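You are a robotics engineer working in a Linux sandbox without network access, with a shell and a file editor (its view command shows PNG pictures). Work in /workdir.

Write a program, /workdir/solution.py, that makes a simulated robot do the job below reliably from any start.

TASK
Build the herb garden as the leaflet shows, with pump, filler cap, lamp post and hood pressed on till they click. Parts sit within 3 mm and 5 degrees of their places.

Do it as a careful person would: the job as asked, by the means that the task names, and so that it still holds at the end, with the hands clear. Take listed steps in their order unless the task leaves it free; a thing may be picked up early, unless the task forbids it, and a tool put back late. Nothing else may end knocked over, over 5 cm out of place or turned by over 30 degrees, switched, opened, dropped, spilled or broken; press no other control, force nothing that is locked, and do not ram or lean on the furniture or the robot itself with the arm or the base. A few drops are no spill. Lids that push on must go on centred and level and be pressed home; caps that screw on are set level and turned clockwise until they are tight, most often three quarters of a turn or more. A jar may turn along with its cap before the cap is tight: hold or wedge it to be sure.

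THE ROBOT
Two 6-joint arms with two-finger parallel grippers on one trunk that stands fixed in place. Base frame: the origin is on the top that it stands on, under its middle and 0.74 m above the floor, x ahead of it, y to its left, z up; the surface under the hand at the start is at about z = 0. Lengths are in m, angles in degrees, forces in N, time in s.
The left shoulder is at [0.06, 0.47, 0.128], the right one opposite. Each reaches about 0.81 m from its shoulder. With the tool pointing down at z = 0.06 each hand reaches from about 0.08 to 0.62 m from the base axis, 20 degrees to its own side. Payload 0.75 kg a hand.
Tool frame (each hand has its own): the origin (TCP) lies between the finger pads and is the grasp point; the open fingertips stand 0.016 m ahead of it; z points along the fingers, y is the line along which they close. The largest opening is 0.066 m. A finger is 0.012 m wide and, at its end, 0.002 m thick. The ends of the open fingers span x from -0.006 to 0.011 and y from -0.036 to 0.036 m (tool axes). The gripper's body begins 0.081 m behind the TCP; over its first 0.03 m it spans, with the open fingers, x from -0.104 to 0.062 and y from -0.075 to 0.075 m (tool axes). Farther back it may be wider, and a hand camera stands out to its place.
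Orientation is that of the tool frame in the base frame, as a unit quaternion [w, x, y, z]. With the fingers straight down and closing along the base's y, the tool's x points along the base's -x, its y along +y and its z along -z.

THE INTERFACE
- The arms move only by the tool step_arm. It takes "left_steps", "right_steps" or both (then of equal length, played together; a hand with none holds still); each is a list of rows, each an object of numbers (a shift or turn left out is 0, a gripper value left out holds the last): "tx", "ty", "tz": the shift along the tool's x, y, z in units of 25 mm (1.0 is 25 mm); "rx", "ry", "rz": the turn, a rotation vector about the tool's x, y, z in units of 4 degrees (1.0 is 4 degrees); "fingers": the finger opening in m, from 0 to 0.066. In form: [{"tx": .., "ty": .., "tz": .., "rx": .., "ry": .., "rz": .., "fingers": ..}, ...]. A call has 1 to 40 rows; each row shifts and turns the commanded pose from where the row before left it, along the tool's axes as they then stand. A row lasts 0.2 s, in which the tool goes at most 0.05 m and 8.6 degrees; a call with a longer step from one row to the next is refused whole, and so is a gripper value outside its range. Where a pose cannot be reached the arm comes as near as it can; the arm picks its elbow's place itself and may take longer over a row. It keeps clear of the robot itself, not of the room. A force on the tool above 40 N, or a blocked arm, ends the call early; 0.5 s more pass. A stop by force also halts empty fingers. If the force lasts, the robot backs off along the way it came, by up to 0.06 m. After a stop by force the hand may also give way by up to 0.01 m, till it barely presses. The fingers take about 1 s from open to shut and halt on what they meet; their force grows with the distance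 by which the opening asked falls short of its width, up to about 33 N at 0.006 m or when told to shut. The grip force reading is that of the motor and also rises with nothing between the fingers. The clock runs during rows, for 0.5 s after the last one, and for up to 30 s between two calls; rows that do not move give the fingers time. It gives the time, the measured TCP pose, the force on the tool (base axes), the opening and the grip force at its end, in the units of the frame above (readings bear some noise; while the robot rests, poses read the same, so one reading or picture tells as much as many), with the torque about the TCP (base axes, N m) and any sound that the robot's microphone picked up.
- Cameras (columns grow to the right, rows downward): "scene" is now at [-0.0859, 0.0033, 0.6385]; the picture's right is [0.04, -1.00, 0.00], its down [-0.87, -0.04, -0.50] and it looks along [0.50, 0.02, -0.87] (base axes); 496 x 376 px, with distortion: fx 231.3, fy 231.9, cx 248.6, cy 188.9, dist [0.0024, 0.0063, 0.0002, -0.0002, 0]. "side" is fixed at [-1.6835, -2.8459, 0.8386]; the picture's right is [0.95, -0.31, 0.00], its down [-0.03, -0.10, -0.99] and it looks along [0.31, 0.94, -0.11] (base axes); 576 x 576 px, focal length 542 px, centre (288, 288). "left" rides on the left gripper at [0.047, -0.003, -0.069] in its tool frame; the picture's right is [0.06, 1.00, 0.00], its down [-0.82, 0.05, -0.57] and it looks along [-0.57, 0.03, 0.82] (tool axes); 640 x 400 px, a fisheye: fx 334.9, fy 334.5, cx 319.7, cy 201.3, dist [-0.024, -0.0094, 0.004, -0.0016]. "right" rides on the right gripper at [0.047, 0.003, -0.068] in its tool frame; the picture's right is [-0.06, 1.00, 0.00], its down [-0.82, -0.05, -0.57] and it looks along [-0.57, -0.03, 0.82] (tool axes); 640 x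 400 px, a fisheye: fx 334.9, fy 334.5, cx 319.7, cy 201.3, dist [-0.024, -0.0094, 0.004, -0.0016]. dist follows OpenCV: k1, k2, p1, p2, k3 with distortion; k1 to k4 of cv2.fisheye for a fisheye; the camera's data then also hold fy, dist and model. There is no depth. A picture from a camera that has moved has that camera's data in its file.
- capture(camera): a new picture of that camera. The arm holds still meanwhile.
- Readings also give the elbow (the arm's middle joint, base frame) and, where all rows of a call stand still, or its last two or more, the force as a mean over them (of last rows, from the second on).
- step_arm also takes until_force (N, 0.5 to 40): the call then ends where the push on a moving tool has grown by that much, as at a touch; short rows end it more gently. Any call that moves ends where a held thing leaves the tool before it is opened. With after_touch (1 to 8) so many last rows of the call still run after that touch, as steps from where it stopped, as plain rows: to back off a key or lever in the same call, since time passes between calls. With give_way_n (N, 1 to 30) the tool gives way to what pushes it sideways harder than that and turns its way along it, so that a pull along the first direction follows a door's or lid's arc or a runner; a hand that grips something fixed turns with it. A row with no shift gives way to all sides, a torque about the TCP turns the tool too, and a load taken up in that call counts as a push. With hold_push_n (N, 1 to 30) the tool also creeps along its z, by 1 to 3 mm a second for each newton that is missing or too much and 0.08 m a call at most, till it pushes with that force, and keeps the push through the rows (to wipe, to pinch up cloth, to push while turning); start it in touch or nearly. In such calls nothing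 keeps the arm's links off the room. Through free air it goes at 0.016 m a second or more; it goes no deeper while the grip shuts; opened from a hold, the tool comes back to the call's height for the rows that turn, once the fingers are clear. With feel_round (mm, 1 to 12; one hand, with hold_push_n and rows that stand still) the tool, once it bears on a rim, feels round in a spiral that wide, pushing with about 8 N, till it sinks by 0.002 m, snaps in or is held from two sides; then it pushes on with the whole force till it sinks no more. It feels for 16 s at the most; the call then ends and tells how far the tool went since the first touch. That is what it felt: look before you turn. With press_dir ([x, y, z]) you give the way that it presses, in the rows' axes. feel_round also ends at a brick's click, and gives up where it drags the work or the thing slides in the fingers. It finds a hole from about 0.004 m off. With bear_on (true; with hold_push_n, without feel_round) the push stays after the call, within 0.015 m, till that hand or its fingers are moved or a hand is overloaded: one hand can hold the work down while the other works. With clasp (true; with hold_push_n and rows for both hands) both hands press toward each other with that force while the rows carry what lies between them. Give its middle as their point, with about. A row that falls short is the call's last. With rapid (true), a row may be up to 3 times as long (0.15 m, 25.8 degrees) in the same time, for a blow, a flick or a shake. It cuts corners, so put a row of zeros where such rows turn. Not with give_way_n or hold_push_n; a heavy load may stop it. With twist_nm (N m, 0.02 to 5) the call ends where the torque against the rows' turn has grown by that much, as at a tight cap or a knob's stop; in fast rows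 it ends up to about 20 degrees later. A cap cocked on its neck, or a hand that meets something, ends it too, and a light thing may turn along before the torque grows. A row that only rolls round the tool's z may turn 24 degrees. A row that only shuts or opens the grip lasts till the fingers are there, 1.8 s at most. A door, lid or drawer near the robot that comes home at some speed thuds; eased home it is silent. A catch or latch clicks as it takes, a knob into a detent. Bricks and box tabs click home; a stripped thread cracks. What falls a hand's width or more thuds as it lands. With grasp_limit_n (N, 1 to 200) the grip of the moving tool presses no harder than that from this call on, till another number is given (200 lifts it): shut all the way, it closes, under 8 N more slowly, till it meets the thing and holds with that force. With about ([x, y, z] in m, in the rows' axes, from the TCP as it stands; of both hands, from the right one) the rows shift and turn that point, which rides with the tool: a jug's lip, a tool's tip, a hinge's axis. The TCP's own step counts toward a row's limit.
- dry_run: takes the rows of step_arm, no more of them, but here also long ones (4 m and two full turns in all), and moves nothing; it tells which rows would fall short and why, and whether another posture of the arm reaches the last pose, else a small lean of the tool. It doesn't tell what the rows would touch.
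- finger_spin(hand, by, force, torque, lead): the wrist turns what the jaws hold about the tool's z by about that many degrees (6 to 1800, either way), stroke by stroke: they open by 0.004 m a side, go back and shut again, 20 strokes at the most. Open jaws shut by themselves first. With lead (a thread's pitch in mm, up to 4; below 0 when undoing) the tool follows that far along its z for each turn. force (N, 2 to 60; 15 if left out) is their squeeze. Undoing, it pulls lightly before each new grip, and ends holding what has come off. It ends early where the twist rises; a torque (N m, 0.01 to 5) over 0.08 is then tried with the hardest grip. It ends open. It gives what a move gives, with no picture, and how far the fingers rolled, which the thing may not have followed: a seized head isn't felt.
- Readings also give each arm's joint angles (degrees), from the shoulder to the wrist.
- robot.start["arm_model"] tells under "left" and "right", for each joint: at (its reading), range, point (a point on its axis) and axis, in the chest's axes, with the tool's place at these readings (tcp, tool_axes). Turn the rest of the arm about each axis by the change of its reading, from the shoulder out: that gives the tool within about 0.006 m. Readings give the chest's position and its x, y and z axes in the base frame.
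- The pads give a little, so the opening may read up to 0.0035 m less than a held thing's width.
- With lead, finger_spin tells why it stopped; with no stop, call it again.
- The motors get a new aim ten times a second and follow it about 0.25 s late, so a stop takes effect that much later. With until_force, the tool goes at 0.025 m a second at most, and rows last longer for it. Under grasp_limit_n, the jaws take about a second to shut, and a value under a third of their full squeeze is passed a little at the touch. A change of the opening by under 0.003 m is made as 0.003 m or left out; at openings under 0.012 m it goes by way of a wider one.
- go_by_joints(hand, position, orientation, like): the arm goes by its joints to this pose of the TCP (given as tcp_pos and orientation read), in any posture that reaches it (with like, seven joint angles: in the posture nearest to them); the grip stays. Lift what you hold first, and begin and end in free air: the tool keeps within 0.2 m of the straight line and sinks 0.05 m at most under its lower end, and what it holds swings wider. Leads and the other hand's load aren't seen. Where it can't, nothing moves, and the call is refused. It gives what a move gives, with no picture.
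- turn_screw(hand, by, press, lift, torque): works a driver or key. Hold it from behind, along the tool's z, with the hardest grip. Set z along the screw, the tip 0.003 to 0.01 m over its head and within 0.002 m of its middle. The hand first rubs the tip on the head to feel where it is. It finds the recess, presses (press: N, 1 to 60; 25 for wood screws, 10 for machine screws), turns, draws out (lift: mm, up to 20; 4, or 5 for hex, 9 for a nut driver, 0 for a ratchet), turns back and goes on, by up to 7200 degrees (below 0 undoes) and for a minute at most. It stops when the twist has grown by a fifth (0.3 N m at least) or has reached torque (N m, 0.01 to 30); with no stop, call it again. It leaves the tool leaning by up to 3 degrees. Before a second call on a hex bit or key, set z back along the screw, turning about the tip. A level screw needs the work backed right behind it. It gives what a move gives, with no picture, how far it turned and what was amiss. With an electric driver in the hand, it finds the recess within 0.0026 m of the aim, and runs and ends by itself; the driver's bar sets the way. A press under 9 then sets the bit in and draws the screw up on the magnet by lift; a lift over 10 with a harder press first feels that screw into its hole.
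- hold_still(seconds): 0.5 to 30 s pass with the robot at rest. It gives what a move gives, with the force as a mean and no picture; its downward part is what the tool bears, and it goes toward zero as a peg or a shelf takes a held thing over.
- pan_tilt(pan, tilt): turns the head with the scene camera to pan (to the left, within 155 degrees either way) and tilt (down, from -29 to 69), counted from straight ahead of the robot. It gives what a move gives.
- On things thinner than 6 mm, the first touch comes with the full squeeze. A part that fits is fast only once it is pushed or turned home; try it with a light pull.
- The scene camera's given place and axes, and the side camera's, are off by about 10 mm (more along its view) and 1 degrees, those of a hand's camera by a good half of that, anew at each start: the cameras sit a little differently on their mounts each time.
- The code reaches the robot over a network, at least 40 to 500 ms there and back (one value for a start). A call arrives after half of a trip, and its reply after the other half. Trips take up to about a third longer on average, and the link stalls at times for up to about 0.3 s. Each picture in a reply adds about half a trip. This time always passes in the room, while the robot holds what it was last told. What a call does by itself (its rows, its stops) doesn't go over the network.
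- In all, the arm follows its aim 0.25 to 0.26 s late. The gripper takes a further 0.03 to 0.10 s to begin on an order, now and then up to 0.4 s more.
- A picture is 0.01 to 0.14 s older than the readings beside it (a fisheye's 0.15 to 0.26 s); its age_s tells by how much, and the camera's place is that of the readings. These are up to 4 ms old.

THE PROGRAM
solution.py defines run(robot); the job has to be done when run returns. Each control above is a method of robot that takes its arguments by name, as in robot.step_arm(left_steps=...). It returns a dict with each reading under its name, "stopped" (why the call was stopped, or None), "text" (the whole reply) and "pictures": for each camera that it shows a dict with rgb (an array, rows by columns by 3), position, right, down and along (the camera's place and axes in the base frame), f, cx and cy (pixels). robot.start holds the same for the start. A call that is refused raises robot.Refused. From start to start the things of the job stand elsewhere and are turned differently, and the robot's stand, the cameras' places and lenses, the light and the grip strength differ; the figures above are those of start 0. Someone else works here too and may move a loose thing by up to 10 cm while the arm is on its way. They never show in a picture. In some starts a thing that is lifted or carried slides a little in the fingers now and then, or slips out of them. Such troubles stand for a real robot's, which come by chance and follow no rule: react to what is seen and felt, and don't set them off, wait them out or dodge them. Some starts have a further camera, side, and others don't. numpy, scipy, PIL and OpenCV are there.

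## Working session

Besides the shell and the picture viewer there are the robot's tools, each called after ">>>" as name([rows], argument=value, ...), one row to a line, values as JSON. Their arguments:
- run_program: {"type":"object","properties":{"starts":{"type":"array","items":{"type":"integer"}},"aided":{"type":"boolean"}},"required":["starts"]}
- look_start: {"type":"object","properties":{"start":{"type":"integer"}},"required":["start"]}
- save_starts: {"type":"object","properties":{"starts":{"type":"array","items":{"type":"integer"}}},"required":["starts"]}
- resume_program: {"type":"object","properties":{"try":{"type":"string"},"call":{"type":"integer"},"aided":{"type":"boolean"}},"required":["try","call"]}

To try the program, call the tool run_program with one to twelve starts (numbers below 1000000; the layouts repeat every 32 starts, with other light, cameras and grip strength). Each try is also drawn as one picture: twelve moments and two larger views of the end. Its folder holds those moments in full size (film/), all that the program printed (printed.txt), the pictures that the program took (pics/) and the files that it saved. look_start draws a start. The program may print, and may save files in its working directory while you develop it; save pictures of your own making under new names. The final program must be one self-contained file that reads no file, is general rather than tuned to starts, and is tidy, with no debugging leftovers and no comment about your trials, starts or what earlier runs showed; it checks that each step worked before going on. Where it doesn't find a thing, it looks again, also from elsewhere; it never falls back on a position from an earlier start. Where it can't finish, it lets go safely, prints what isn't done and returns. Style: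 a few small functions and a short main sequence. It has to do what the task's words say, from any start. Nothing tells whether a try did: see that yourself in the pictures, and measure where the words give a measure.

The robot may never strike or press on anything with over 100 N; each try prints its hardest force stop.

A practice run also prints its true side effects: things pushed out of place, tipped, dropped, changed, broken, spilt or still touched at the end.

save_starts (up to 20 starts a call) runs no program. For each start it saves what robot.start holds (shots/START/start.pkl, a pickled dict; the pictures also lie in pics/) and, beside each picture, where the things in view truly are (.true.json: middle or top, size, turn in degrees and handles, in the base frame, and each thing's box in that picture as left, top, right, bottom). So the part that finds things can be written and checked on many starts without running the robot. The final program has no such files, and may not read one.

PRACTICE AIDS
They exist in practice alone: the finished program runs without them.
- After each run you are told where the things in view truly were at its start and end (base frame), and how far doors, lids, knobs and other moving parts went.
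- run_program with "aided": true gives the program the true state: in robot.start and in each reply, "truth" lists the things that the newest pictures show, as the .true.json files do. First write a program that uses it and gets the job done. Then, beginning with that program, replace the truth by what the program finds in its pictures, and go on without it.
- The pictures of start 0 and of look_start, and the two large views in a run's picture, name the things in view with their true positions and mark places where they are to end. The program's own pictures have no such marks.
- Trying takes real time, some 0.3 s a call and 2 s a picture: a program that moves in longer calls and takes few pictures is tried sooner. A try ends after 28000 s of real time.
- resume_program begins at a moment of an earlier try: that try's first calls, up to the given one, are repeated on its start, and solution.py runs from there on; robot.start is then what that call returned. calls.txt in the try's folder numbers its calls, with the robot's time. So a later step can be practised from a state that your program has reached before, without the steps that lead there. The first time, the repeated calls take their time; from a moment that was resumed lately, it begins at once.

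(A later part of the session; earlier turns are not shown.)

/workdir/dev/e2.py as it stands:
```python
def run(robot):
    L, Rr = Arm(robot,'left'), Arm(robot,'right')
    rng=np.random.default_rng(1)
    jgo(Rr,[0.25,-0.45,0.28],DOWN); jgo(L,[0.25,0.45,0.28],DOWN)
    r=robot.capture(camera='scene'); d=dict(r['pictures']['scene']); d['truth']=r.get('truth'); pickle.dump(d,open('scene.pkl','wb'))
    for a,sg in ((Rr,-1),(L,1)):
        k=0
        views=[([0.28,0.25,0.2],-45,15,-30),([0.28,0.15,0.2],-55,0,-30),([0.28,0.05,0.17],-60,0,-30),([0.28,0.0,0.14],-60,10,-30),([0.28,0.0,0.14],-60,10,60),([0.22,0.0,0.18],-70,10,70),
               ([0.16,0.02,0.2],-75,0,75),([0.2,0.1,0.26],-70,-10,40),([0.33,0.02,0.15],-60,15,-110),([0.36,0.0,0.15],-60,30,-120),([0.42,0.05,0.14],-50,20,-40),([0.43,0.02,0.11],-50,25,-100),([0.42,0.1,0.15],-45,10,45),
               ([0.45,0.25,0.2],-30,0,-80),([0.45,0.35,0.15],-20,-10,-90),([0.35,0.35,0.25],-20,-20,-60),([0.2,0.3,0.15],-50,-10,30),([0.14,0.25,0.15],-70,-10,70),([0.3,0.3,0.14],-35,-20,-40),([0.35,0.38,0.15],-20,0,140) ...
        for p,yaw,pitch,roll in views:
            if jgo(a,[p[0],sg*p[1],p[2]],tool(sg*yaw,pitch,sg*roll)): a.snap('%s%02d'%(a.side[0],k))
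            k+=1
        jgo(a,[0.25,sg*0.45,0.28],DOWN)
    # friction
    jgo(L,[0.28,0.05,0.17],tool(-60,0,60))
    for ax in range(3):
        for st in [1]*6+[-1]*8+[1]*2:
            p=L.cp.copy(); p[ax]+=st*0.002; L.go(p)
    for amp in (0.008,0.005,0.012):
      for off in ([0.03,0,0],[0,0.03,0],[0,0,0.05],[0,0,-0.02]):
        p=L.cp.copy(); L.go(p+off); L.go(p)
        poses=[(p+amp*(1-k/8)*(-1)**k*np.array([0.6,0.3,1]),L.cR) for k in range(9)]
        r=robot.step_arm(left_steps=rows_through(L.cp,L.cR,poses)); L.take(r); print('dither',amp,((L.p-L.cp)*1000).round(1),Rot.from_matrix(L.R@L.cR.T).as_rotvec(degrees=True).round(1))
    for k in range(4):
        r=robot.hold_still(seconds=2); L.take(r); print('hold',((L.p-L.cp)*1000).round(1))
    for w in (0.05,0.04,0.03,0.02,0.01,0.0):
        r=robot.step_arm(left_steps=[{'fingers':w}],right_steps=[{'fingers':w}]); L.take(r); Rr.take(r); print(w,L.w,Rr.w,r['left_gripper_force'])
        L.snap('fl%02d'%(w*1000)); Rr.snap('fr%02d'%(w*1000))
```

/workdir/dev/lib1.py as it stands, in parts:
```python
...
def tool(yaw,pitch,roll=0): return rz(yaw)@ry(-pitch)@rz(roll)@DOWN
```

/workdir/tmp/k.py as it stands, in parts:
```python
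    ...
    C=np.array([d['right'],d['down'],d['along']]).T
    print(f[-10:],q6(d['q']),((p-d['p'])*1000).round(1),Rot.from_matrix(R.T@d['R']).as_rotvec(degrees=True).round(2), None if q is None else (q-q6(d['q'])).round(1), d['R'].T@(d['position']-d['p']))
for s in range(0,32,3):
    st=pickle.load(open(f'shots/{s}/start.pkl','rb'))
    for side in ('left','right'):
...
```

View /workdir/tmp/a.png

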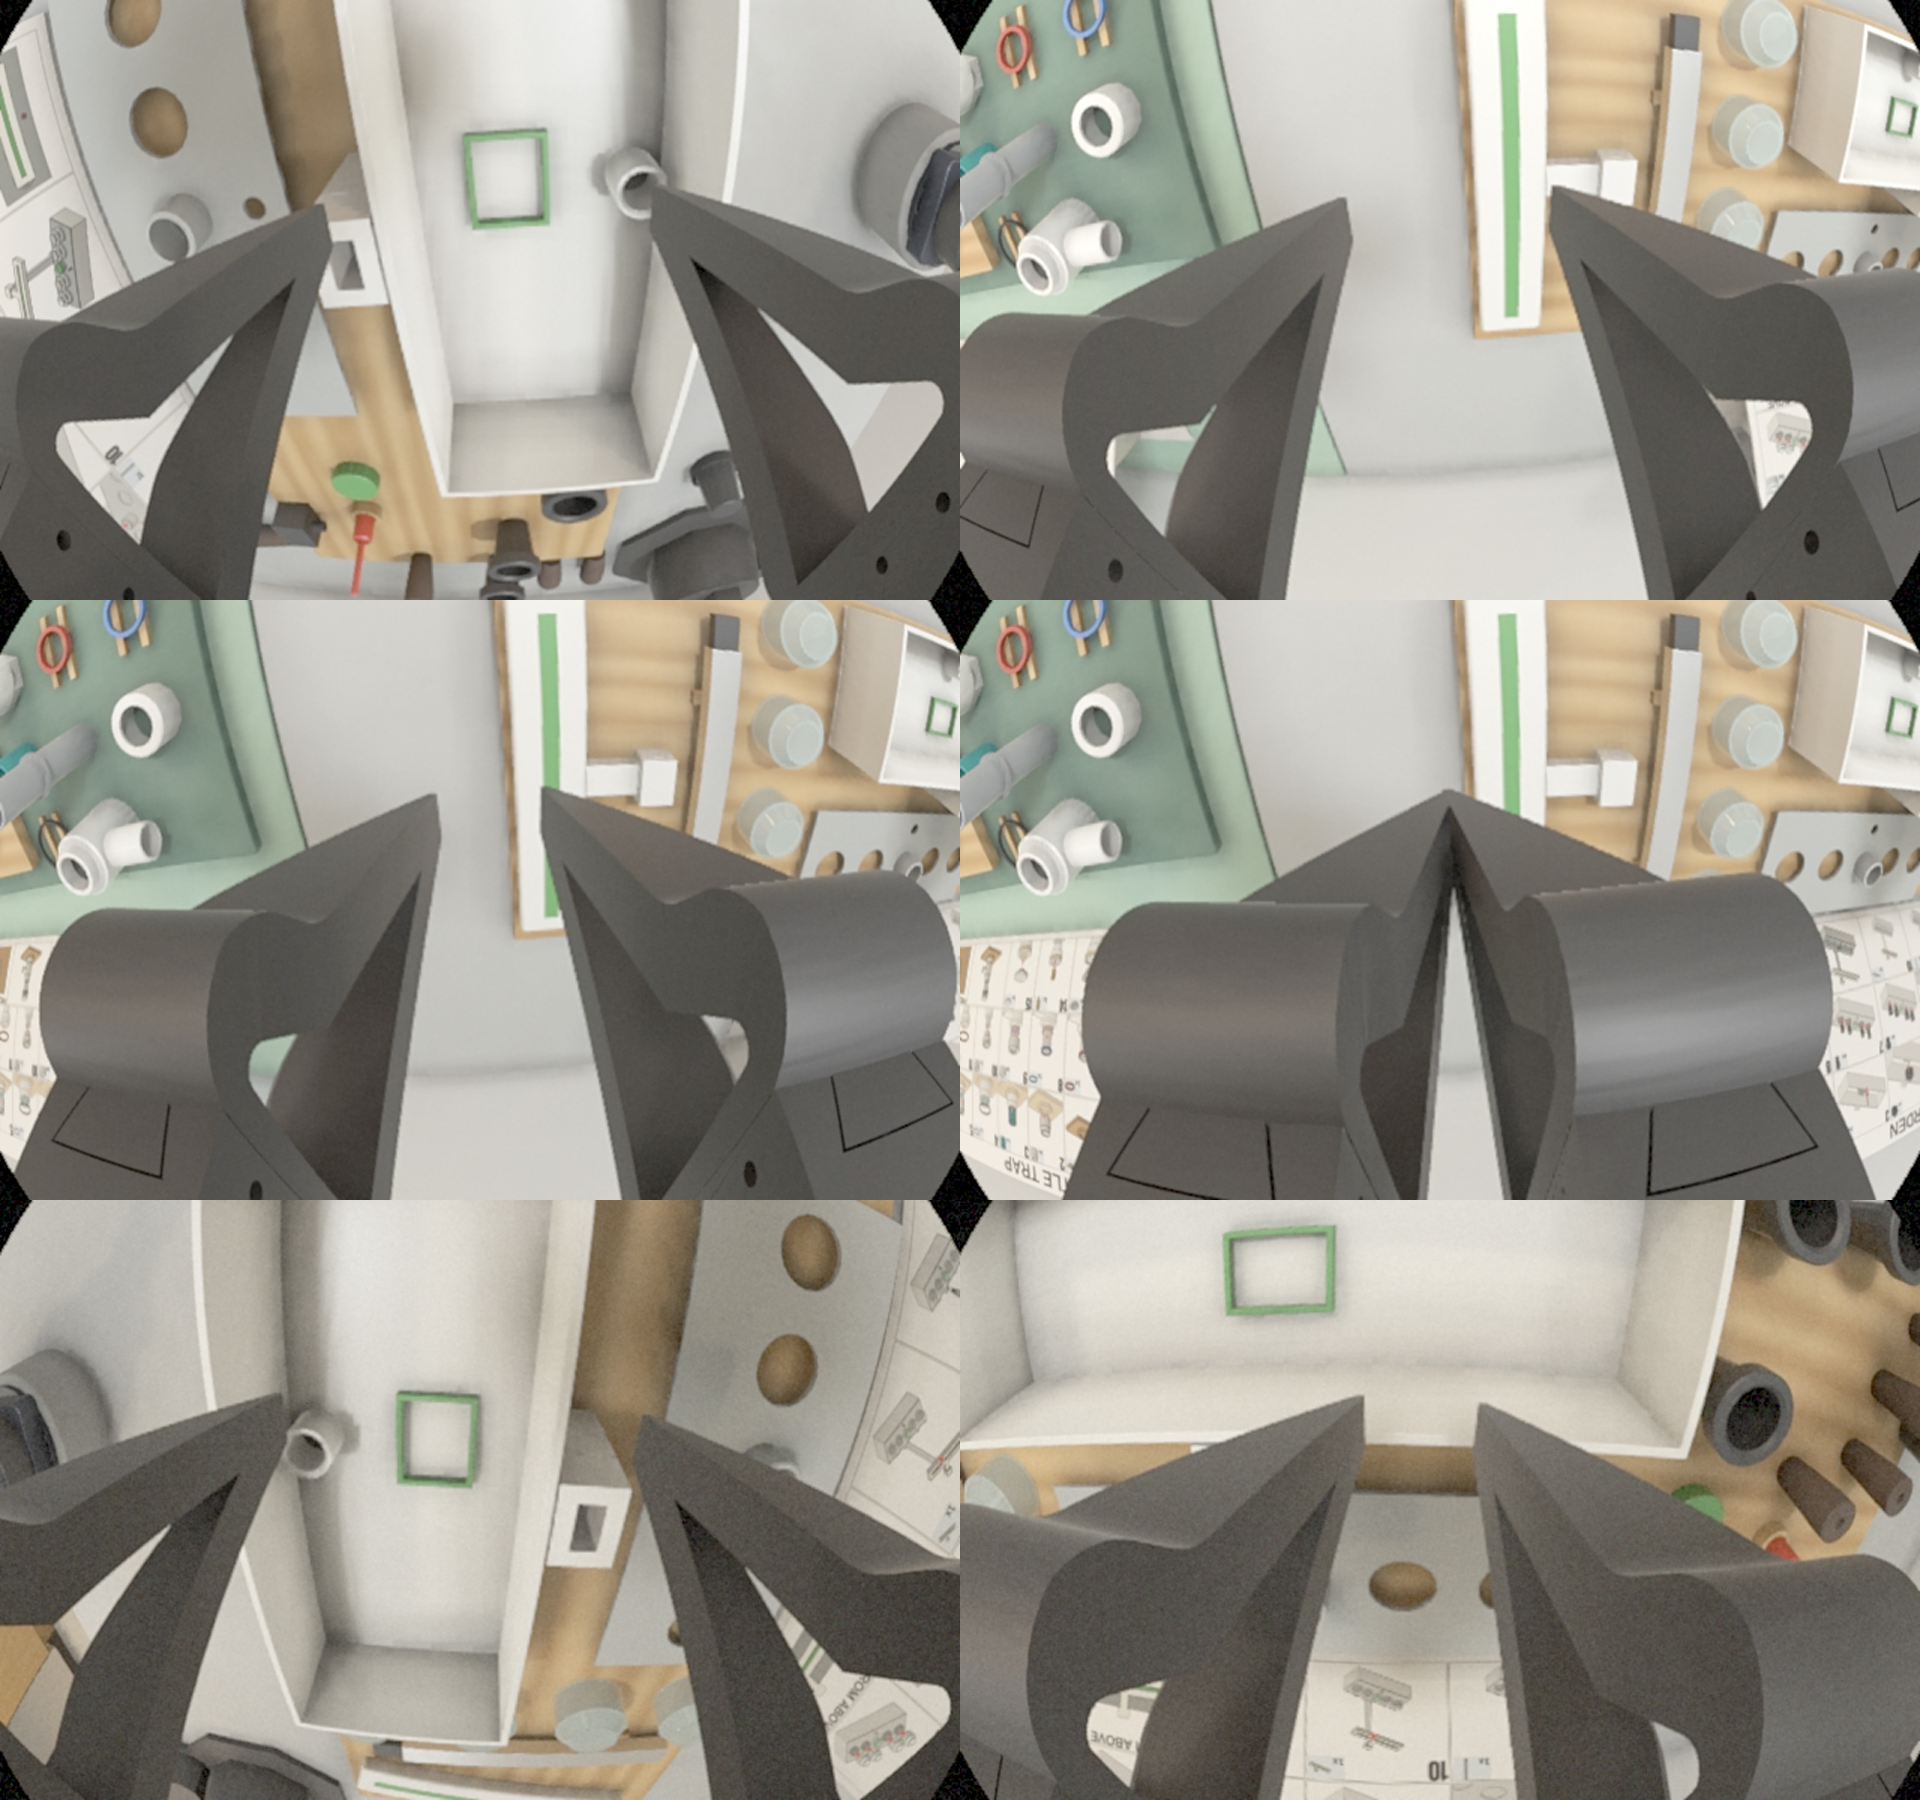

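```bash
cd /workdir; mkdir -p src; cat > src/a_geom.py <<'EOF'
import numpy as np
import cv2
from scipy.spatial.transform import Rotation

X, Y, Z = np.eye(3)


# ---------------------------------------------------------------- poses

def unit(v):
    v = np.asarray(v, float)
    return v / (np.linalg.norm(v, axis=-1, keepdims=True) + 1e-12)


def pose(position=(0, 0, 0), axes=None):
    T = np.eye(4)
    T[:3, 3] = position
    if axes is not None:
        T[:3, :3] = axes
    return T


def shift(x=0.0, y=0.0, z=0.0):
    return pose((x, y, z))


def turn(axis, degrees):
    k = unit(axis)
    K = np.array([[0, -k[2], k[1]], [k[2], 0, -k[0]], [-k[1], k[0], 0]])
    a = np.radians(degrees)
    return pose(axes=np.eye(3) + np.sin(a) * K + (1 - np.cos(a)) * K @ K)


def inverse(T):
    return pose(-T[:3, :3].T @ T[:3, 3], T[:3, :3].T)


def apply(T, points):
    return np.asarray(points) @ T[:3, :3].T + T[:3, 3]


def motion(step):
    """The pose for a shift (m) and a rotation vector (rad)."""
    return pose(step[:3], cv2.Rodrigues(np.array(step[3:6], float))[0])


def step_of(T):
    return np.r_[T[:3, 3], Rotation.from_matrix(T[:3, :3]).as_rotvec()]


def angle(u, v):
    return np.degrees(np.arccos(np.clip(unit(u) @ unit(v), -1, 1)))


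def heading(v):
    return np.degrees(np.arctan2(v[1], v[0]))


def frame(position, z, y):
    """The pose with this z axis and its y axis as near as can be to y."""
    z = unit(z)
    y = unit(y - (y @ z) * z)
    return pose(position, np.column_stack([np.cross(y, z), y, z]))
EOF
cat > dev/vis0.py <<'EOF'
class View:
    def __init__(self, picture):
        self.rgb = picture['rgb']
        self.f = np.array([picture['f'], picture.get('fy', picture['f'])])
        self.centre = np.array([picture['cx'], picture['cy']])
        self.fisheye = picture.get('model') == 'fisheye'
        self.dist = np.asarray(picture.get('dist', np.zeros(5)), float)
        z = np.array(picture['along'], float)
        self.pose = frame(picture['position'], z, np.array(picture['down'], float))
        self.smooth = cv2.GaussianBlur(self.rgb.astype(np.float32), (0, 0), 0.9)
        self.gx = cv2.Sobel(self.smooth, -1, 1, 0, scale=0.125)
        self.gy = cv2.Sobel(self.smooth, -1, 0, 1, scale=0.125)
        self.clear = np.zeros(self.rgb.shape[:2], np.uint8)
        self.clear[3:-3, 3:-3] = 1
        if self.fisheye:
            v, u = np.indices(self.clear.shape)
            self.clear[np.hypot(u - self.centre[0], v - self.centre[1]) > 320] = 0

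    def pixels(self, local):
        r = np.hypot(local[..., 0], local[..., 1]) + 1e-12
        k = self.dist
        if self.fisheye:
            a = np.minimum(np.arctan2(r, local[..., 2]), 1.4)
            b = a * a
            bent = a * (1 + b * (k[0] + b * (k[1] + b * (k[2] + b * k[3]))))
        else:
            a = np.minimum(r / np.maximum(local[..., 2], 1e-6), 3.0)
            bent = a * (1 + a * a * (k[0] + a * a * k[1]))
        return self.centre + self.f * local[..., :2] * (bent / r)[..., None]

    def project(self, points):
        return self.pixels(apply(inverse(self.pose), points))

    def rays(self, uv):
        d = (np.asarray(uv, float) - self.centre) / self.f
        bent = np.linalg.norm(d, axis=-1) + 1e-12
        a = np.linspace(0, 1.15, 200)
        table = (self.pixels(np.stack([np.sin(a), 0 * a, np.cos(a)], 1))[:, 0] - self.centre[0]) / self.f[0]
        a = np.interp(bent, table, a)
        local = np.concatenate([d * (np.sin(a) / bent)[..., None], np.cos(a)[..., None]], -1)
        return local @ self.pose[:3, :3].T

    def on_level(self, uv, z):
        d = self.rays(uv)
        return self.pose[:3, 3] + d * ((z - self.pose[2, 3]) / np.minimum(d[..., 2], -1e-3))[..., None]

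def sample(image, uv):
    uv = np.asarray(uv, np.float32)
    flat = uv.reshape(-1, 2)
    n = len(flat)
    pad = np.zeros((-n % 256 + 256, 2), np.float32)
    out = cv2.remap(image, np.vstack([flat, pad]).reshape(-1, 256, 2), None, cv2.INTER_LINEAR, borderMode=cv2.BORDER_REPLICATE)
    return out.reshape((-1,) + image.shape[2:])[:n].reshape(uv.shape[:-1] + image.shape[2:])

def edge_peaks(view, uv, normal, reach, sign=None):
    """offsets and strengths of edges along normals"""
    offs = np.arange(-reach - 1, reach + 2.0)
    grid = uv[:, None] + offs[None, :, None] * normal[:, None]
    gx, gy = sample(view.gx, grid), sample(view.gy, grid)
    nx, ny = normal[:, 0, None, None], normal[:, 1, None, None]
    across, along = gx * nx + gy * ny, gy * nx - gx * ny
    g = np.linalg.norm(across, axis=2) if sign is None else np.maximum(across @ sign, 0)
    t = np.linalg.norm(along, axis=2)
    a, b, c = g[:, :-2], g[:, 1:-1], g[:, 2:]
    peak = (b >= a) & (b > c)
    at = offs[1:-1] + np.clip(0.5 * (a - c) / np.minimum(a - 2 * b + c, -1e-6), -0.5, 0.5)
    s = np.maximum(b - 1.2 * t[:, 1:-1], 0) * peak * (sample(view.clear, grid[:, 1:-1]) > 0)
    return at, s
EOF
cat > dev/fingfit.py <<'EOF'
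import pickle, glob, sys
exec(open('src/a_geom.py').read()); exec(open('dev/vis0.py').read())
from scipy.optimize import least_squares
from scipy.sparse import lil_matrix
np.set_printoptions(precision=4, suppress=True, linewidth=200)
MOUNT={s:frame([0.047,-0.003*g,-0.0682],[-0.574,0.0346*g,0.8182],np.cross([-0.574,0.0346*g,0.8182],[0.0603*g,0.9982,0])) for s,g in (('left',1),('right',-1))}
# triangulate tip points from clicks (start0 right; 1.5x picture coords)
v=View(pickle.load(open('runs/004_start0/r02.pkl','rb'))); v.pose=MOUNT['right']
def tri(obs,sg):
    def res(P): return np.concatenate([v.project(P+[0,sg*w/2,0])-(np.array(uv)+0.5)/1.5+0.5 for w,uv in obs])
    r=least_squares(res,[0,0,0.01],x_scale=0.01); return r.x,np.abs(r.fun).max()
print(tri([(0.066,(324,204)),(0.04,(385,198)),(0.02,(436,194))],-1))
print(tri([(0.066,(331,244)),(0.04,(392,239)),(0.02,(440,235))],-1))
print(tri([(0.066,(653,187)),(0.04,(592,187)),(0.02,(542,187))],1))
print(tri([(0.066,(650,228)),(0.04,(590,229)),(0.02,(542,230))],1))
print('corner',tri([(0.066,(294,281)),(0.04,(363,276)),(0.02,(420,271))],-1))
print('corner',tri([(0.066,(691,257)),(0.04,(620,260)),(0.02,(562,262))],1))
print('knee',tri([(0.066,(135,330)),(0.04,(226,327)),(0.02,(315,323))],-1))
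print('knee',tri([(0.066,(858,292)),(0.04,(765,297)),(0.02,(675,303))],1))
print('top',tri([(0.04,(160,317)),(0.02,(262,312))],-1))
EOF
python3 dev/fingfit.py
```

```text
(array([0.0098, 0.0022, 0.0222]), np.float64(0.35825727265256546))
(array([0.0011, 0.0023, 0.0211]), np.float64(0.4242714086431363))
(array([0.0092, 0.003 , 0.0237]), np.float64(0.7326969567541397))
(array([0.0004, 0.0028, 0.0225]), np.float64(0.45264345952034546))
corner (array([0.0036, 0.0003, 0.0033]), np.float64(0.7862487241876011))
corner (array([0.0047, 0.004 , 0.0025]), np.float64(0.22319588696853998))
knee (array([ 0.0205, -0.004 , -0.0324]), np.float64(0.15490207262186573))
knee (array([ 0.0211,  0.0092, -0.0329]), np.float64(0.4421073071385422))
top (array([ 0.0278, -0.004 , -0.0407]), np.float64(0.047384441116378184))
```

```bash
cd /workdir; cat > dev/fingfit.py <<'EOF'
import pickle, glob, sys
exec(open('src/a_geom.py').read()); exec(open('dev/vis0.py').read())
from scipy.optimize import least_squares
np.set_printoptions(precision=4, suppress=True, linewidth=200)
MOUNT={s:frame([0.047,-0.003*g,-0.0682],[-0.574,0.0346*g,0.8182],np.cross([-0.574,0.0346*g,0.8182],[0.0603*g,0.9982,0])) for s,g in (('left',1),('right',-1))}
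sets={}
for s in range(32):
    st=pickle.load(open(f'shots/{s}/start.pkl','rb'))
    for side in ('left','right'):
        l=[(View(st['pictures'][side]),st[side+'_gripper_width'])]
        if s in (0,4,16):
            for n in ('f%s50','f%s40','f%s30','f%s20','f%s10','%s02'):
                d=pickle.load(open(f'runs/004_start{s}/{n%side[0]}.pkl','rb')); l.append((View(d),d['w']))
        sets[s,side]=l
# shape: A(x,y,z) B(x,z) C(x,y) A'(y) D(x,y)
sh=np.array([0.007,0.0,0.017,-0.002,0.016,-0.017,0.0,0.0018,0.0175,0.022])
def lines(sh):
    A=np.array(sh[:3]);B=np.array([sh[3],sh[1],sh[4]]);C=np.array([sh[5],sh[6],-0.03]);A2=A+[0,sh[7],0];D=np.array([sh[8],sh[9],-0.03])
    return [(A,B,6,0.2,0.8),(B,C,14,0.05,0.8),(D,A2,14,0.3,0.95)]
def pts(sh,w):
    P=[];T=[];S=[]
    for sg in (1,-1):
        for a,b,n,t0,t1 in lines(sh):
            t=np.linspace(t0,t1,n)[:,None]; m=np.array([1,sg,1])
            P.append((a+(b-a)*t+[0,w/2,0])*m); T.append(np.tile(unit(b-a)*m*sg,(n,1)))
    return np.vstack(P),np.vstack(T)
def proj(v,side,c,P): 
    v.pose=pose(c[:3])@MOUNT[side]@motion(np.r_[0,0,0,c[3:]]); return v.project(P)
def normals(v,side,c,P,T):
    uv=proj(v,side,c,P); t=unit(proj(v,side,c,P+T*1e-4)-uv); return uv,np.c_[t[:,1],-t[:,0]]
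def match(v,side,c,sh,w,reach):
    P,T=pts(sh,w); uv,n=normals(v,side,c,P,T)
    at,s=edge_peaks(v,uv,n,reach,np.ones(3)/1.73*SG)
    k=np.argmax(np.minimum(s,12)*np.exp(-(at/reach)**2),1); i=np.arange(len(k))
    return uv+n*at[i,k][:,None],n,s[i,k]>2.5
SG=-1
cams={}
for key,l in sets.items():
    v,w=l[0]; P,T=pts(sh,w); best=(-1,None)
    gx,gy=[cv2.GaussianBlur(g.mean(2),(0,0),3) for g in (v.gx,v.gy)]
    for dx in np.arange(-.01,.0101,.002):
      for dy in np.arange(-.01,.0101,.002):
        for dz in np.arange(-.012,.0121,.002):
            c=np.r_[dx,dy,dz,0,0,0]; uv,n=normals(v,key[1],c,P,T)
            sc=np.clip(SG*(sample(gx,uv)*n[:,0]+sample(gy,uv)*n[:,1]),-3,5).mean()
            if sc>best[0]: best=(sc,c)
    cams[key]=best[1]
    if key[0]<2: print(key,best)
for it,reach in enumerate([14,10,6,4,3,3,3,3]):
    M={key:[match(v,key[1],cams[key],sh,w,reach) for v,w in l] for key,l in sets.items()}
    def res(key,c,sh):
        r=[((proj(v,key[1],c,pts(sh,w)[0])-m[0])*m[1]).sum(1)[m[2]] for (v,w),m in zip(sets[key],M[key])]
        return np.concatenate(r)
    keys=list(sets); n=len(sh)+6*len(keys); H=np.zeros((n,n)); g=np.zeros(n); allr=[]
    for i,key in enumerate(keys):
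        r0=res(key,cams[key],sh); allr.append(r0)
        J=np.array([(res(key,cams[key],sh+1e-5*e)-r0)/1e-5 for e in np.eye(len(sh))]+[(res(key,cams[key]+1e-5*e,sh)-r0)/1e-5 for e in np.eye(6)]).T
        W=1/(1+(r0/(reach/5))**2)/1.0**2
        idx=np.r_[np.arange(len(sh)),len(sh)+6*i+np.arange(6)]
        H[np.ix_(idx,idx)]+=J.T@(J*W[:,None]); g[idx]+=J.T@(W*r0)
        pr=1/np.array([.003]*3+[.006]*3)**2; H[idx[-6:],idx[-6:]]+=pr; g[idx[-6:]]+=pr*cams[key]
    H[np.arange(len(sh)),np.arange(len(sh))]+=1/0.01**2
    d=-np.linalg.solve(H,g); sh=sh+d[:len(sh)]
    for i,key in enumerate(keys): cams[key]=cams[key]+d[len(sh)+6*i:][:6]
    print(it,np.median(np.abs(np.concatenate(allr))),sh*1000)
C=np.array([cams[k] for k in keys]); print('std',C.std(0)[:3]*1000,np.degrees(C.std(0)[3:]),'max',np.abs(C).max(0)[:3]*1000)
for sd in (0,1): print(C[sd::2].mean(0)[:3]*1000,np.degrees(C[sd::2].mean(0)[3:]))
for k in keys:
    if k[0] in (0,4,16): print(k,cams[k][:3]*1000,np.degrees(cams[k][3:]))
pickle.dump((sh,cams),open('tmp/fing.pkl','wb'))
ims=[]
for key,i in (((0,'right'),2),((0,'left'),0),((16,'left'),4),((5,'left'),0)):
    v,w=sets[key][i]; im=v.rgb[:,:,::-1].copy()
    for u in proj(v,key[1],cams[key],pts(sh,w)[0]): cv2.circle(im,tuple(int(round(x)) for x in u),1,(0,0,255),-1)
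    ims.append(im)
cv2.imwrite('tmp/a.png',np.vstack([np.hstack(ims[:2]),np.hstack(ims[2:])]))
EOF
time python3 dev/fingfit.py
```

```text
(0, 'left') (np.float64(4.249701534175969), array([-0.01 ,  0.002,  0.008,  0.   ,  0.   ,  0.   ]))
(0, 'right') (np.float64(4.639874606308457), array([-0.004, -0.002, -0.002,  0.   ,  0.   ,  0.   ]))
(1, 'left') (np.float64(4.056526555734559), array([-0.002, -0.004,  0.008,  0.   ,  0.   ,  0.   ]))
(1, 'right') (np.float64(4.63636426176962), array([-0.006,  0.002, -0.004,  0.   ,  0.   ,  0.   ]))
0 2.3070711157040766 [  9.101    0.027   16.4679  -0.1678  16.571  -15.381    2.7277   2.3534  18.8631  21.6795]
1 0.5517947267728325 [  9.1394  -0.0078  16.7141  -0.6495  16.8878 -16.8192   4.1581   2.268   18.9052  21.2919]
2 0.16327804738389082 [  9.2492  -0.0179  16.6658  -0.6488  16.8186 -17.3977   4.5807   2.0516  18.7638  21.6778]
3 0.12189384719499813 [  9.2697  -0.0181  16.6602  -0.6356  16.8036 -17.5136   4.6553   2.0184  18.6989  21.8519]
4 0.11879680511373311 [  9.278   -0.0175  16.6606  -0.6285  16.7946 -17.5268   4.6672   2.0017  18.6684  21.9349]
5 0.118201802191237 [  9.2912  -0.0183  16.6418  -0.6182  16.7705 -17.5159   4.6677   1.9879  18.6474  21.996 ]
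6 0.11593427738239756 [  9.3131  -0.018   16.5929  -0.599   16.7215 -17.4855   4.6643   1.9754  18.6418  22.0052]
7 0.1147322814213885 [  9.3155  -0.0176  16.5931  -0.5975  16.7206 -17.4881   4.6661   1.9722  18.6344  22.0284]
std [4.6246 3.3636 6.2288] [0.2066 0.1797 0.3569] max [10.1965 10.469  13.6832]
[-0.6437  1.2484  0.6194] [0.0167 0.1113 0.0221]
[ 0.6436  0.8743 -0.6188] [-0.0238 -0.0711  0.0786]
(0, 'left') [-6.5549  1.7403  3.9207] [ 0.0769  0.3685 -0.1051]
(0, 'right') [-0.8949 -2.0207 -5.1962] [ 0.0022 -0.1991  0.139 ]
(4, 'left') [-4.9094  3.5568 10.6732] [-0.1838  0.2696 -0.0719]
(4, 'right') [ -5.6235   4.1036 -13.6832] [-0.062  -0.2709  0.7786]
(16, 'left') [-3.432   4.0034  4.0998] [ 0.4057  0.2026 -0.415 ]
(16, 'right') [ 0.9549  0.6081 -8.4737] [-0.4988 -0.2475 -0.4523]
real	0m40.100s
user	0m37.717s
sys	0m2.235s
```

View /workdir/tmp/a.png

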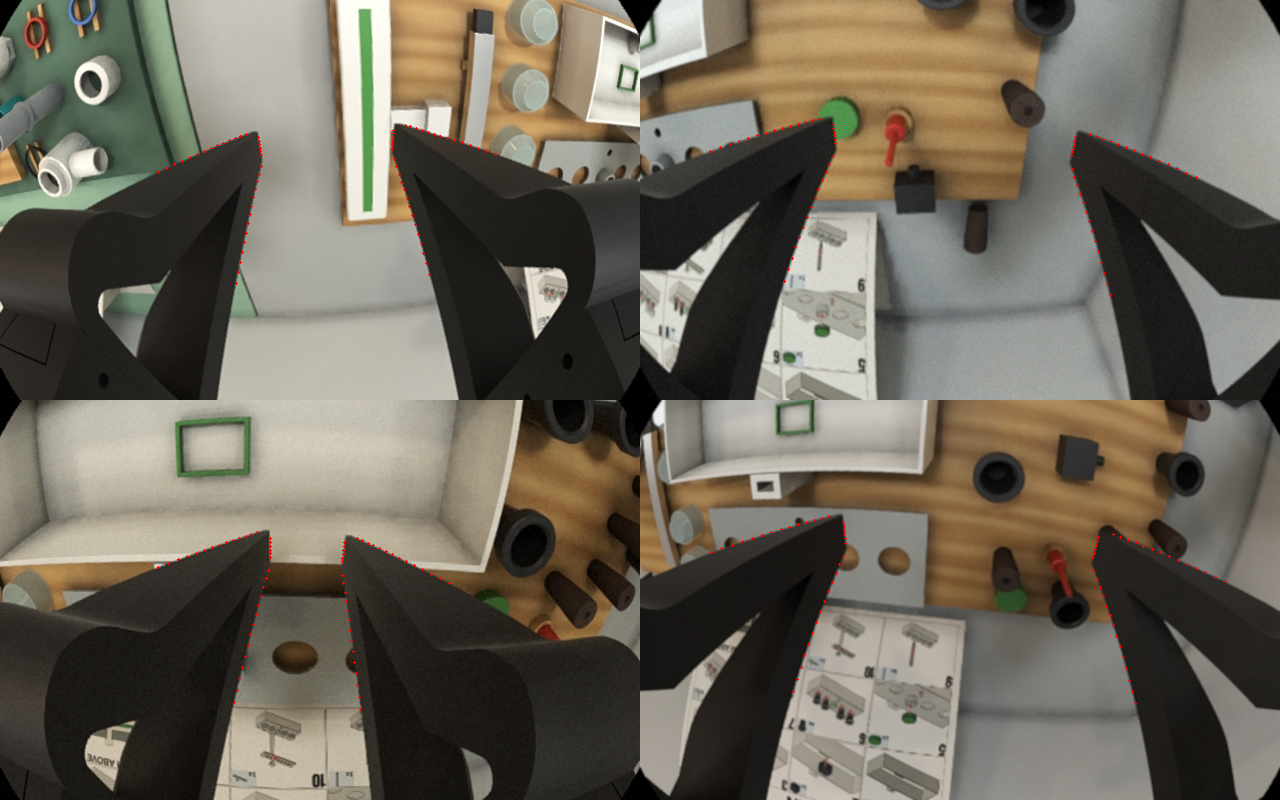

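```bash
cd /workdir
cat > dev/mod0.py <<'EOF'
def spread(a, b, spacing):
    n = max(1, int(np.linalg.norm(b - a) / spacing + 0.5137))
    return a + (b - a) * ((np.arange(n) + 0.5) / n)[:, None]

def rectangle(x0, x1, y0, y1, z):
    return np.array([[x0, y0, z], [x1, y0, z], [x1, y1, z], [x0, y1, z]], float)

def circle(r, z, x=0.0, y=0.0, n=24):
    a = np.arange(n) * 2 * np.pi / n
    return np.c_[x + r * np.cos(a), y + r * np.sin(a), np.full(n, z)]

class Shape:
    def __init__(self, spacing):
        self.spacing = spacing
        self.edges = np.zeros((0, 4, 3))
        self.sharp = np.zeros(0, bool)
        self.solids = []
        self.hulls = []

    def edge(self, a, b, n1, n2, sharp=True):
        p = spread(a, b, self.spacing)
        rest = np.broadcast_to([unit(b - a), n1, n2], (len(p), 3, 3))
        self.edges = np.concatenate([self.edges, np.concatenate([p[:, None], rest], 1)])
        self.sharp = np.r_[self.sharp, np.full(len(p), sharp)]

    def loop(self, ring, facing=Z):
        for a, b in zip(ring, np.roll(ring, -1, 0)):
            self.edge(a, b, facing, facing)
        return self

    def loft(self, low, high, drawn='lsh', solid=True):
        nxt = np.roll(np.arange(len(low)), -1)
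        sides = unit(np.cross(low[nxt] - low, high - low))
        for i, j in enumerate(nxt):
            if 'l' in drawn: self.edge(low[i], low[j], sides[i], -Z)
            if 'h' in drawn: self.edge(high[i], high[j], sides[i], Z)
            if 's' in drawn: self.edge(low[j], high[j], sides[i], sides[j], len(low) == 4)
        self.hulls.append(np.vstack([low, high]))
        if solid:
            normals = np.vstack([sides, -Z, Z])
            self.solids.append((normals, (normals * np.vstack([low, low[0], high[0]])).sum(1)))
        return self

    def box(self, x0, x1, y0, y1, z0, z1, **how):
        return self.loft(rectangle(x0, x1, y0, y1, z0), rectangle(x0, x1, y0, y1, z1), **how)

    def cone(self, r0, r1, z0, z1, x=0.0, y=0.0, **how):
        return self.loft(circle(r0, z0, x, y), circle(r1, z1, x, y), **how)

    def hides(self, eye, points, margin=-0.0004):
        hidden = np.zeros(len(points), bool)
        for normals, offsets in self.solids:
            room = offsets + margin - normals @ eye
            rate = (points - eye) @ normals.T
            t = room / np.where(np.abs(rate) < 1e-12, 1e-12, rate)
            enter = np.where(rate < 0, t, 0).max(1)
            leave = np.where(rate >= 0, t, 1).min(1)
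            hidden |= np.minimum(leave, 1) > np.maximum(enter, 0)
        return hidden

    def seen_from(self, eye):
        to_eye = unit(eye - self.edges[:, 0])
        front = np.einsum('nk,njk->nj', to_eye, self.edges[:, 2:]) > 0
        outline = front[:, 0] != front[:, 1]
        idx = np.flatnonzero(outline | (self.sharp & front.any(1)))
        return idx[~self.hides(eye, self.edges[idx, 0])]

FINGER_MASK = np.array([[9.3,0,16.6],[-0.6,0,16.7],[-17.5,4.7,-30],[-27,7.3,-56],[-27,60,-56],[30,60,-50],[30,40,-38],[18.6,22,-30],[9.3,2,16.6]])/1000
def mask_fingers(v, mount, w, grow=5):
    for sg in (1,-1):
        P=(FINGER_MASK+[0,w/2,0])*[1,sg,1]
        P=np.vstack([a+(b-a)*np.linspace(0,1,8,endpoint=False)[:,None] for a,b in zip(P,np.roll(P,-1,0))])
        uv=v.pixels(apply(inverse(mount),P)).round().astype(np.int32)
        cv2.fillPoly(v.clear,[uv],0); cv2.polylines(v.clear,[uv],True,0,2*grow)
EOF
cat > dev/ba.py <<'EOF'
import pickle, glob, sys
exec(open('src/a_geom.py').read()); exec(open('dev/vis0.py').read()); exec(open('dev/mod0.py').read())
np.set_printoptions(precision=2, suppress=True, linewidth=200)
MOUNT={s:frame([0.047,-0.003*g,-0.0682],[-0.574,0.0346*g,0.8182],np.cross([-0.574,0.0346*g,0.8182],[0.0603*g,0.9982,0])) for s,g in (('left',1),('right',-1))}
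_,CAMS=pickle.load(open('tmp/fing.pkl','rb'))
def mount(s,side):
    c=CAMS[s,side]; return pose(c[:3])@MOUNT[side]@motion(np.r_[0,0,0,c[3:]])
def load(run,s,name):
    d=pickle.load(open(f'runs/{run}_start{s}/{name}.pkl','rb')); v=View(d); v.d=d; v.name=f'{s}{name}'; v.s=s
    if name!='scene':
        v.side='left' if name[0]=='l' else 'right'; v.mount=mount(s,v.side)
        v.tool=v.pose@inverse(MOUNT[v.side]); v.pose=v.tool@v.mount; mask_fingers(v,v.mount,d['w'])
    return v
def visible(v,items):
    out=[]
    for sh,T in items:
        idx=sh.seen_from(apply(inverse(T),v.pose[:3,3])); P=apply(T,sh.edges[idx,0])
        ok=np.ones(len(idx),bool)
        for s2,T2 in items:
            if s2 is not sh: Ti=inverse(T2); ok&=~s2.hides(apply(Ti,v.pose[:3,3]),apply(Ti,P))
        ok&=(sample(v.clear,v.project(P))>0)&((P-v.pose[:3,3])@v.pose[:3,2]>0.01)
        out.append(idx[ok])
    return out
def gather(items,vis):
    return np.vstack([apply(T,sh.edges[i,0]) for (sh,T),i in zip(items,vis)]),np.vstack([sh.edges[i,1]@T[:3,:3].T for (sh,T),i in zip(items,vis)])
def uvn(v,P,T):
    uv=v.project(P); t=unit(v.project(P+T*1e-4)-uv); return uv,np.c_[t[:,1],-t[:,0]]
def coarse(v,items,span=5,step=0.8):
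    P,T=gather(items,visible(v,items)); uv,n=uvn(v,P,T)
    gx,gy=[cv2.GaussianBlur(g,(0,0),2) for g in (v.gx,v.gy)]
    cl=v.clear[...,None].astype(np.float32); gx*=cl; gy*=cl
    L=apply(inverse(v.pose),P); best=(-1,None); r=np.radians(np.arange(-span,span+.01,step))
    for c in np.radians([-3,-1.5,0,1.5,3]):
        Rs=[motion([0,0,0,a,b,c])[:3,:3] for a in r for b in r]
        U=v.pixels(L@np.array(Rs)); a,b=sample(gx,U),sample(gy,U)
        s=np.linalg.norm(a*n[:,0,None]+b*n[:,1,None],axis=-1)-np.linalg.norm(b*n[:,0,None]-a*n[:,1,None],axis=-1)
        s=np.clip(s,0,5).mean(1); k=s.argmax()
        if s[k]>best[0]: best=(s[k],Rs[k])
    v.pose=v.pose@pose(axes=best[1])
def bundle(views,model,par,free,reaches,campr=(0.01,0.05),parpr=0.01,cams=True):
    for reach in reaches:
        items=model(par); alt=[model({**par,k:par[k]+1e-3}) for k in free]
        m=len(free); n=m+6*len(views); H=np.zeros((n,n)); g=np.zeros(n); allr=[]
        for i,v in enumerate(views):
            vis=visible(v,items); P,T=gather(items,vis); idx=np.r_[np.arange(m),m+6*i+np.arange(6)]
            pr=1/np.array([campr[0]]*3+[campr[1]]*3)**2; H[idx[-6:],idx[-6:]]+=pr
            if not len(P): continue
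            uv,nn=uvn(v,P,T); at,s=edge_peaks(v,uv,nn,reach)
            k=np.argmax(np.minimum(s,10)*np.exp(-(at/reach*1.5)**2),1); ii=np.arange(len(k)); d=at[ii,k]; s=s[ii,k]
            W=(s>2)*np.minimum(s/8,1)/(1+(d/(reach/4))**2)
            J=[((v.project(gather(a,vis)[0])-uv)*nn).sum(1)/1e-3 for a in alt]; L=apply(inverse(v.pose),P)
            J+=[((v.pixels(apply(inverse(motion(1e-6*e)),L))-uv)*nn).sum(1)/1e-6*cams for e in np.eye(6)]
            J=np.array(J).T; H[np.ix_(idx,idx)]+=J.T@(J*W[:,None]); g[idx]+=J.T@(W*d); allr.append(np.abs(d[s>2]))
            v.q=(len(P),round(float(((np.abs(d)<1)&(s>2)).mean()),2))
        H[np.arange(m),np.arange(m)]+=1/(parpr*1000)**2
        d=np.linalg.solve(H,g)
        for k,x in zip(free,d): par[k]+=x
        for i,v in enumerate(views): v.pose=v.pose@motion(d[m+6*i:][:6])
    print('med',np.median(np.concatenate(allr)).round(2),' '.join('%s=%.1f'%(k,par[k]) for k in free))
def draw(views,items,out,cols=3,scale=1,crop=None):
    ims=[]
    for v in views:
        im=cv2.resize(v.rgb[:,:,::-1],None,fx=scale,fy=scale,interpolation=cv2.INTER_CUBIC); P,_=gather(items,visible(v,items)); U=(v.project(P)+.5)*scale-.5
        for u in U: cv2.circle(im,tuple(int(round(x)) for x in u),1,(0,0,255),-1)
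        if crop:
            c=U.mean(0).astype(int) if len(U) else np.array([0,0]); im=cv2.copyMakeBorder(im,crop,crop,crop,crop,0)[c[1]+crop//2:c[1]+crop//2+crop,c[0]+crop//2:c[0]+crop//2+crop]
        im=im[::-1,::-1].copy() if v.fisheye else cv2.copyMakeBorder(im,0,24*scale,0,144*scale,0) if not crop else im.copy()
        cv2.putText(im,v.name,(5,18),0,0.55,(0,255,255),2); ims.append(im)
    while len(ims)%cols: ims.append(ims[0]*0)
    cv2.imwrite(out,np.vstack([np.hstack(ims[i:i+cols]) for i in range(0,len(ims),cols)]))
EOF
cat > dev/m1.py <<'EOF'
exec(open('dev/ba.py').read())
from scipy.optimize import least_squares
# clicked points (rotated pictures)
obs={'r01':dict(A=(201,61),B=(311,50),C=(392,330),D=(171,355),S1=(335,123),S2=(367,121),S3=(375,148),S4=(342,151),G1=(263,176),G2=(302,173),G3=(307,213),G4=(265,217),K1=(359,88),K4=(449,332),H2=(409,103),H1=(429,136),H4=(496,274),h=(412,177),ring=(218,189)),
'r03':dict(A=(177,115),B=(350,114),S1=(405,282),S2=(454,279),S3=(478,347),S4=(425,360),G1=(253,337),G2=(320,335),K1=(407,182),H1=(510,269),h=(492,346),ring=(177,360),N=(553,318)),
'r04':dict(B=(84,251),S1=(305,207),S2=(303,165),S3=(374,155),S4=(382,193),G2=(324,317),G3=(407,305),G4=(417,366),G1=(329,379),H2=(206,164),H1=(272,151),H3=(401,126),N=(332,117)),
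'r10':dict(K1=(230,165),K2=(352,177),H2=(297,196),H1=(302,249),N=(316,295),h=(237,310)),
'r13':dict(K4=(260,218),K3=(408,252),K2=(426,57),K1=(348,46),H4=(341,198),H3=(355,150),N=(367,101),h=(327,108),H2=(379,64),C=(172,143),B=(298,5))}
views={k:load('004',0,k) for k in obs}
names=sorted({n for o in obs.values() for n in o})
fixed=dict(K1=[0.378,0.154],K2=[0.502,0.154],K3=[0.502,-0.156],K4=[0.378,-0.156])
def un(x):
    P={n:x[3*i:3*i+3] for i,n in enumerate(names)}; C={k:views[k].pose0@motion(x[3*len(names)+6*i:][:6]) for i,k in enumerate(obs)}; return P,C
for v in views.values(): v.pose0=v.pose
def res(x):
    P,C=un(x); r=[]
    for k,o in obs.items():
        v=views[k]; v.pose=C[k]
        for n,uv in o.items(): r+=list(v.project(P[n])-(np.array([639,399])-uv))
    for n,xy in fixed.items(): r+=list((P[n][:2]-xy)*5000)+[(P[n][2]-P['K1'][2])*5000]
    r.append((P['N'][2]-0.05)*5000)
    return np.r_[r,x[3*len(names):]*20]
x0=np.r_[np.tile([0.33,0.0,0.03],len(names)),np.zeros(6*len(obs))]
r=least_squares(res,x0,x_scale=0.01); P,C=un(r.x); print(np.abs(r.fun).max())
for n in names: print(n,(P[n]*1000).round(1))
for k in obs: print(k,(C[k][:3,3]-views[k].pose0[:3,3])*1000,np.degrees(step_of(C[k]@inverse(views[k].pose0))[3:]))
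EOF
python3 dev/m1.py
```

```text
4.110368917756887
A [192.4 152.1  95.5]
B [315.7 152.7  93.2]
C [ 314.6 -155.3  103.3]
D [ -68677.5   31065.7 -159595.4]
G1 [250.3  17.3  37.4]
G2 [287.4  18.2  33.5]
G3 [286.2 -28.6  34.3]
G4 [250.2 -27.9  36.3]
H1 [438.5  53.   28.1]
H2 [438.1 114.7  28.8]
H3 [437.6 -59.   29.2]
H4 [ 438.5 -119.6   30.6]
K1 [378.1 154.   28.4]
K2 [501.9 154.   28.4]
K3 [ 502.  -156.    28.4]
K4 [ 378.  -156.    28.4]
N [438.4  -3.5  50. ]
S1 [317.   13.   97.6]
S2 [342.5  12.8  96.7]
S3 [340.2 -21.8  98.9]
S4 [316.2 -21.8  99. ]
h [393.5  -4.9  32.8]
ring [212.   -3.3  52.2]
r01 [-4.68 10.59  8.75] [ 1.47  0.17 -0.94]
r03 [-7.5   4.85  7.  ] [ 2.29  0.47 -1.24]
r04 [-1.06  2.24  7.76] [ 2.87  1.19 -0.71]
r10 [-9.27  1.88 14.38] [ 1.26 -0.41 -2.2 ]
r13 [7.67 3.47 1.7 ] [ 1.84  1.14 -0.56]
```

```bash
cd /workdir; cat > dev/m2.py <<'EOF'
exec(open('dev/ba.py').read())
par=dict(tx=254,ty=-1,tw=62,tl=155,tz=96,wall=3,gx=14,gw=18.5,gl=23.5,gt=3,gz=28,fz=20,rx=-44,rr=13.5,ri=10,rz=48,s0=62,s1=88,sl=17.5,sz=98,hx=75,hw=6,hl=10,
 dx=440,dy=-1,dw=62,dl=155,dz=28,dt=3,h1=56,h2=117,hr=19,hx0=0,nr=16,ni=12.5,nz=50,fx=-44,fr=6,bx0=178,bx1=512,by0=-440,by1=430,bz=16)
def model(p):
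    p={k:v/1000 for k,v in p.items()}; g=type('o',(),p)
    t=Shape(0.006); w=g.wall
    t.box(-g.tw,g.tw,-g.tl,g.tl,g.bz,g.tz,solid=False).loop(rectangle(-g.tw+w,g.tw-w,-g.tl+w,g.tl-w,g.tz))
    for b in ((-g.tw,-g.tw+w,-g.tl,g.tl),(g.tw-w,g.tw,-g.tl,g.tl),(-g.tw,g.tw,-g.tl,-g.tl+w),(-g.tw,g.tw,g.tl-w,g.tl)): t.box(*b,g.bz,g.tz,drawn='')
    t.box(-g.tw,g.tw,-g.tl,g.tl,g.bz,g.fz,drawn='')
    t.spacing=0.003
    t.box(g.gx-g.gw,g.gx+g.gw,-g.gl,g.gl,g.fz,g.gz,solid=False).loop(rectangle(g.gx-g.gw+g.gt,g.gx+g.gw-g.gt,-g.gl+g.gt,g.gl-g.gt,g.gz))
    t.cone(g.rr,g.rr,g.fz,g.rz,g.rx,drawn='hs').loop(circle(g.ri,g.rz,g.rx))
    t.box(g.s0,g.s1,-g.sl,g.sl,g.bz,g.sz).loop(rectangle(g.hx-g.hw,g.hx+g.hw,-g.hl,g.hl,g.sz))
    d=Shape(0.006); d.box(-g.dw,g.dw,-g.dl,g.dl,g.dz-g.dt,g.dz,drawn='h')
    for y in (-g.h2,-g.h1,g.h1,g.h2): d.loop(circle(g.hr,g.dz,g.hx0,y))
    d.loop(circle(g.fr,g.dz,g.fx,n=12)); d.cone(g.nr,g.nr,g.dz,g.nz,drawn='hs').loop(circle(g.ni,g.nz))
    b=Shape(0.012); b.box(g.bx0,g.bx1,g.by0,g.by1,0,g.bz,drawn='h')
    return [(t,shift(g.tx,g.ty)),(d,shift(g.dx,g.dy)),(b,shift())]
if __name__=='__main__':
    views=[load('004',s,f'r{k:02d}') for s in (0,16) for k in (0,1,2,3,4,5,6,7,8,9,10,11,12,13,18)]
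    for v in views: v.pose0=v.pose; coarse(v,model(par))
    bundle(views,model,par,[],[10,7,5,4])
    print([(v.name,v.q) for v in views])
    good=[v for v in views if v.q[1]>0.3]
    free=[k for k in par if k not in ('dx','dy','dw','dl','nz','dt','bz')]
    bundle(good,model,par,free,[8,6,5,4,3,3,2])
    bundle(views,model,par,[],[10,7,5,4,3,2])
    print([(v.name,v.q) for v in views])
    pickle.dump((par,{v.name:v.pose for v in views}),open('tmp/m2.pkl','wb'))
    draw(views[:12],model(par),'tmp/a.png')
EOF
time python3 dev/m2.py
```

```text
med 1.0 
[('0r00', (801, 0.52)), ('0r01', (840, 0.33)), ('0r02', (613, 0.47)), ('0r03', (540, 0.36)), ('0r04', (465, 0.61)), ('0r05', (752, 0.27)), ('0r06', (711, 0.36)), ('0r07', (817, 0.44)), ('0r08', (595, 0.42)), ('0r09', (478, 0.4)), ('0r10', (438, 0.53)), ('0r11', (522, 0.37)), ('0r12', (256, 0.84)), ('0r13', (847, 0.42)), ('0r18', (348, 0.46)), ('16r00', (774, 0.53)), ('16r01', (869, 0.45)), ('16r02', (599, 0.39)), ('16r03', (603, 0.43)), ('16r04', (430, 0.53)), ('16r05', (726, 0.58)), ('16r06', (751, 0.38)), ('16r07', (750, 0.47)), ('16r08', (640, 0.44)), ('16r09', (531, 0.49)), ('16r10', (429, 0.57)), ('16r11', (547, 0.38)), ('16r12', (254, 0.87)), ('16r13', (826, 0.59)), ('16r18', (287, 0.37))]
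med 0.4 tx=255.7 ty=-0.8 tw=61.6 tl=154.7 tz=91.7 wall=3.2 gx=15.3 gw=19.2 gl=24.0 gt=4.2 gz=25.5 fz=23.7 rx=-42.8 rr=12.8 ri=9.5 rz=45.1 s0=61.7 s1=88.8 sl=17.9 sz=91.4 hx=75.8 hw=5.4 hl=10.3 dz=27.6 h1=55.9 h2=117.9 hr=19.3 hx0=-0.0 nr=16.0 ni=12.8 fx=-43.0 fr=6.4 bx0=182.4 bx1=509.4 by0=-441.8 by1=424.4
med 0.35 
[('0r00', (793, 0.68)), ('0r01', (826, 0.77)), ('0r02', (600, 0.8)), ('0r03', (531, 0.77)), ('0r04', (458, 0.71)), ('0r05', (753, 0.35)), ('0r06', (703, 0.72)), ('0r07', (803, 0.86)), ('0r08', (569, 0.6)), ('0r09', (478, 0.82)), ('0r10', (439, 0.73)), ('0r11', (515, 0.79)), ('0r12', (239, 0.92)), ('0r13', (843, 0.69)), ('0r18', (337, 0.56)), ('16r00', (780, 0.71)), ('16r01', (856, 0.74)), ('16r02', (588, 0.77)), ('16r03', (595, 0.76)), ('16r04', (435, 0.81)), ('16r05', (726, 0.79)), ('16r06', (746, 0.77)), ('16r07', (740, 0.82)), ('16r08', (636, 0.86)), ('16r09', (525, 0.84)), ('16r10', (426, 0.72)), ('16r11', (555, 0.76)), ('16r12', (240, 0.94)), ('16r13', (822, 0.73)), ('16r18', (271, 0.54))]
real	0m18.127s
user	0m21.823s
sys	0m0.807s
```

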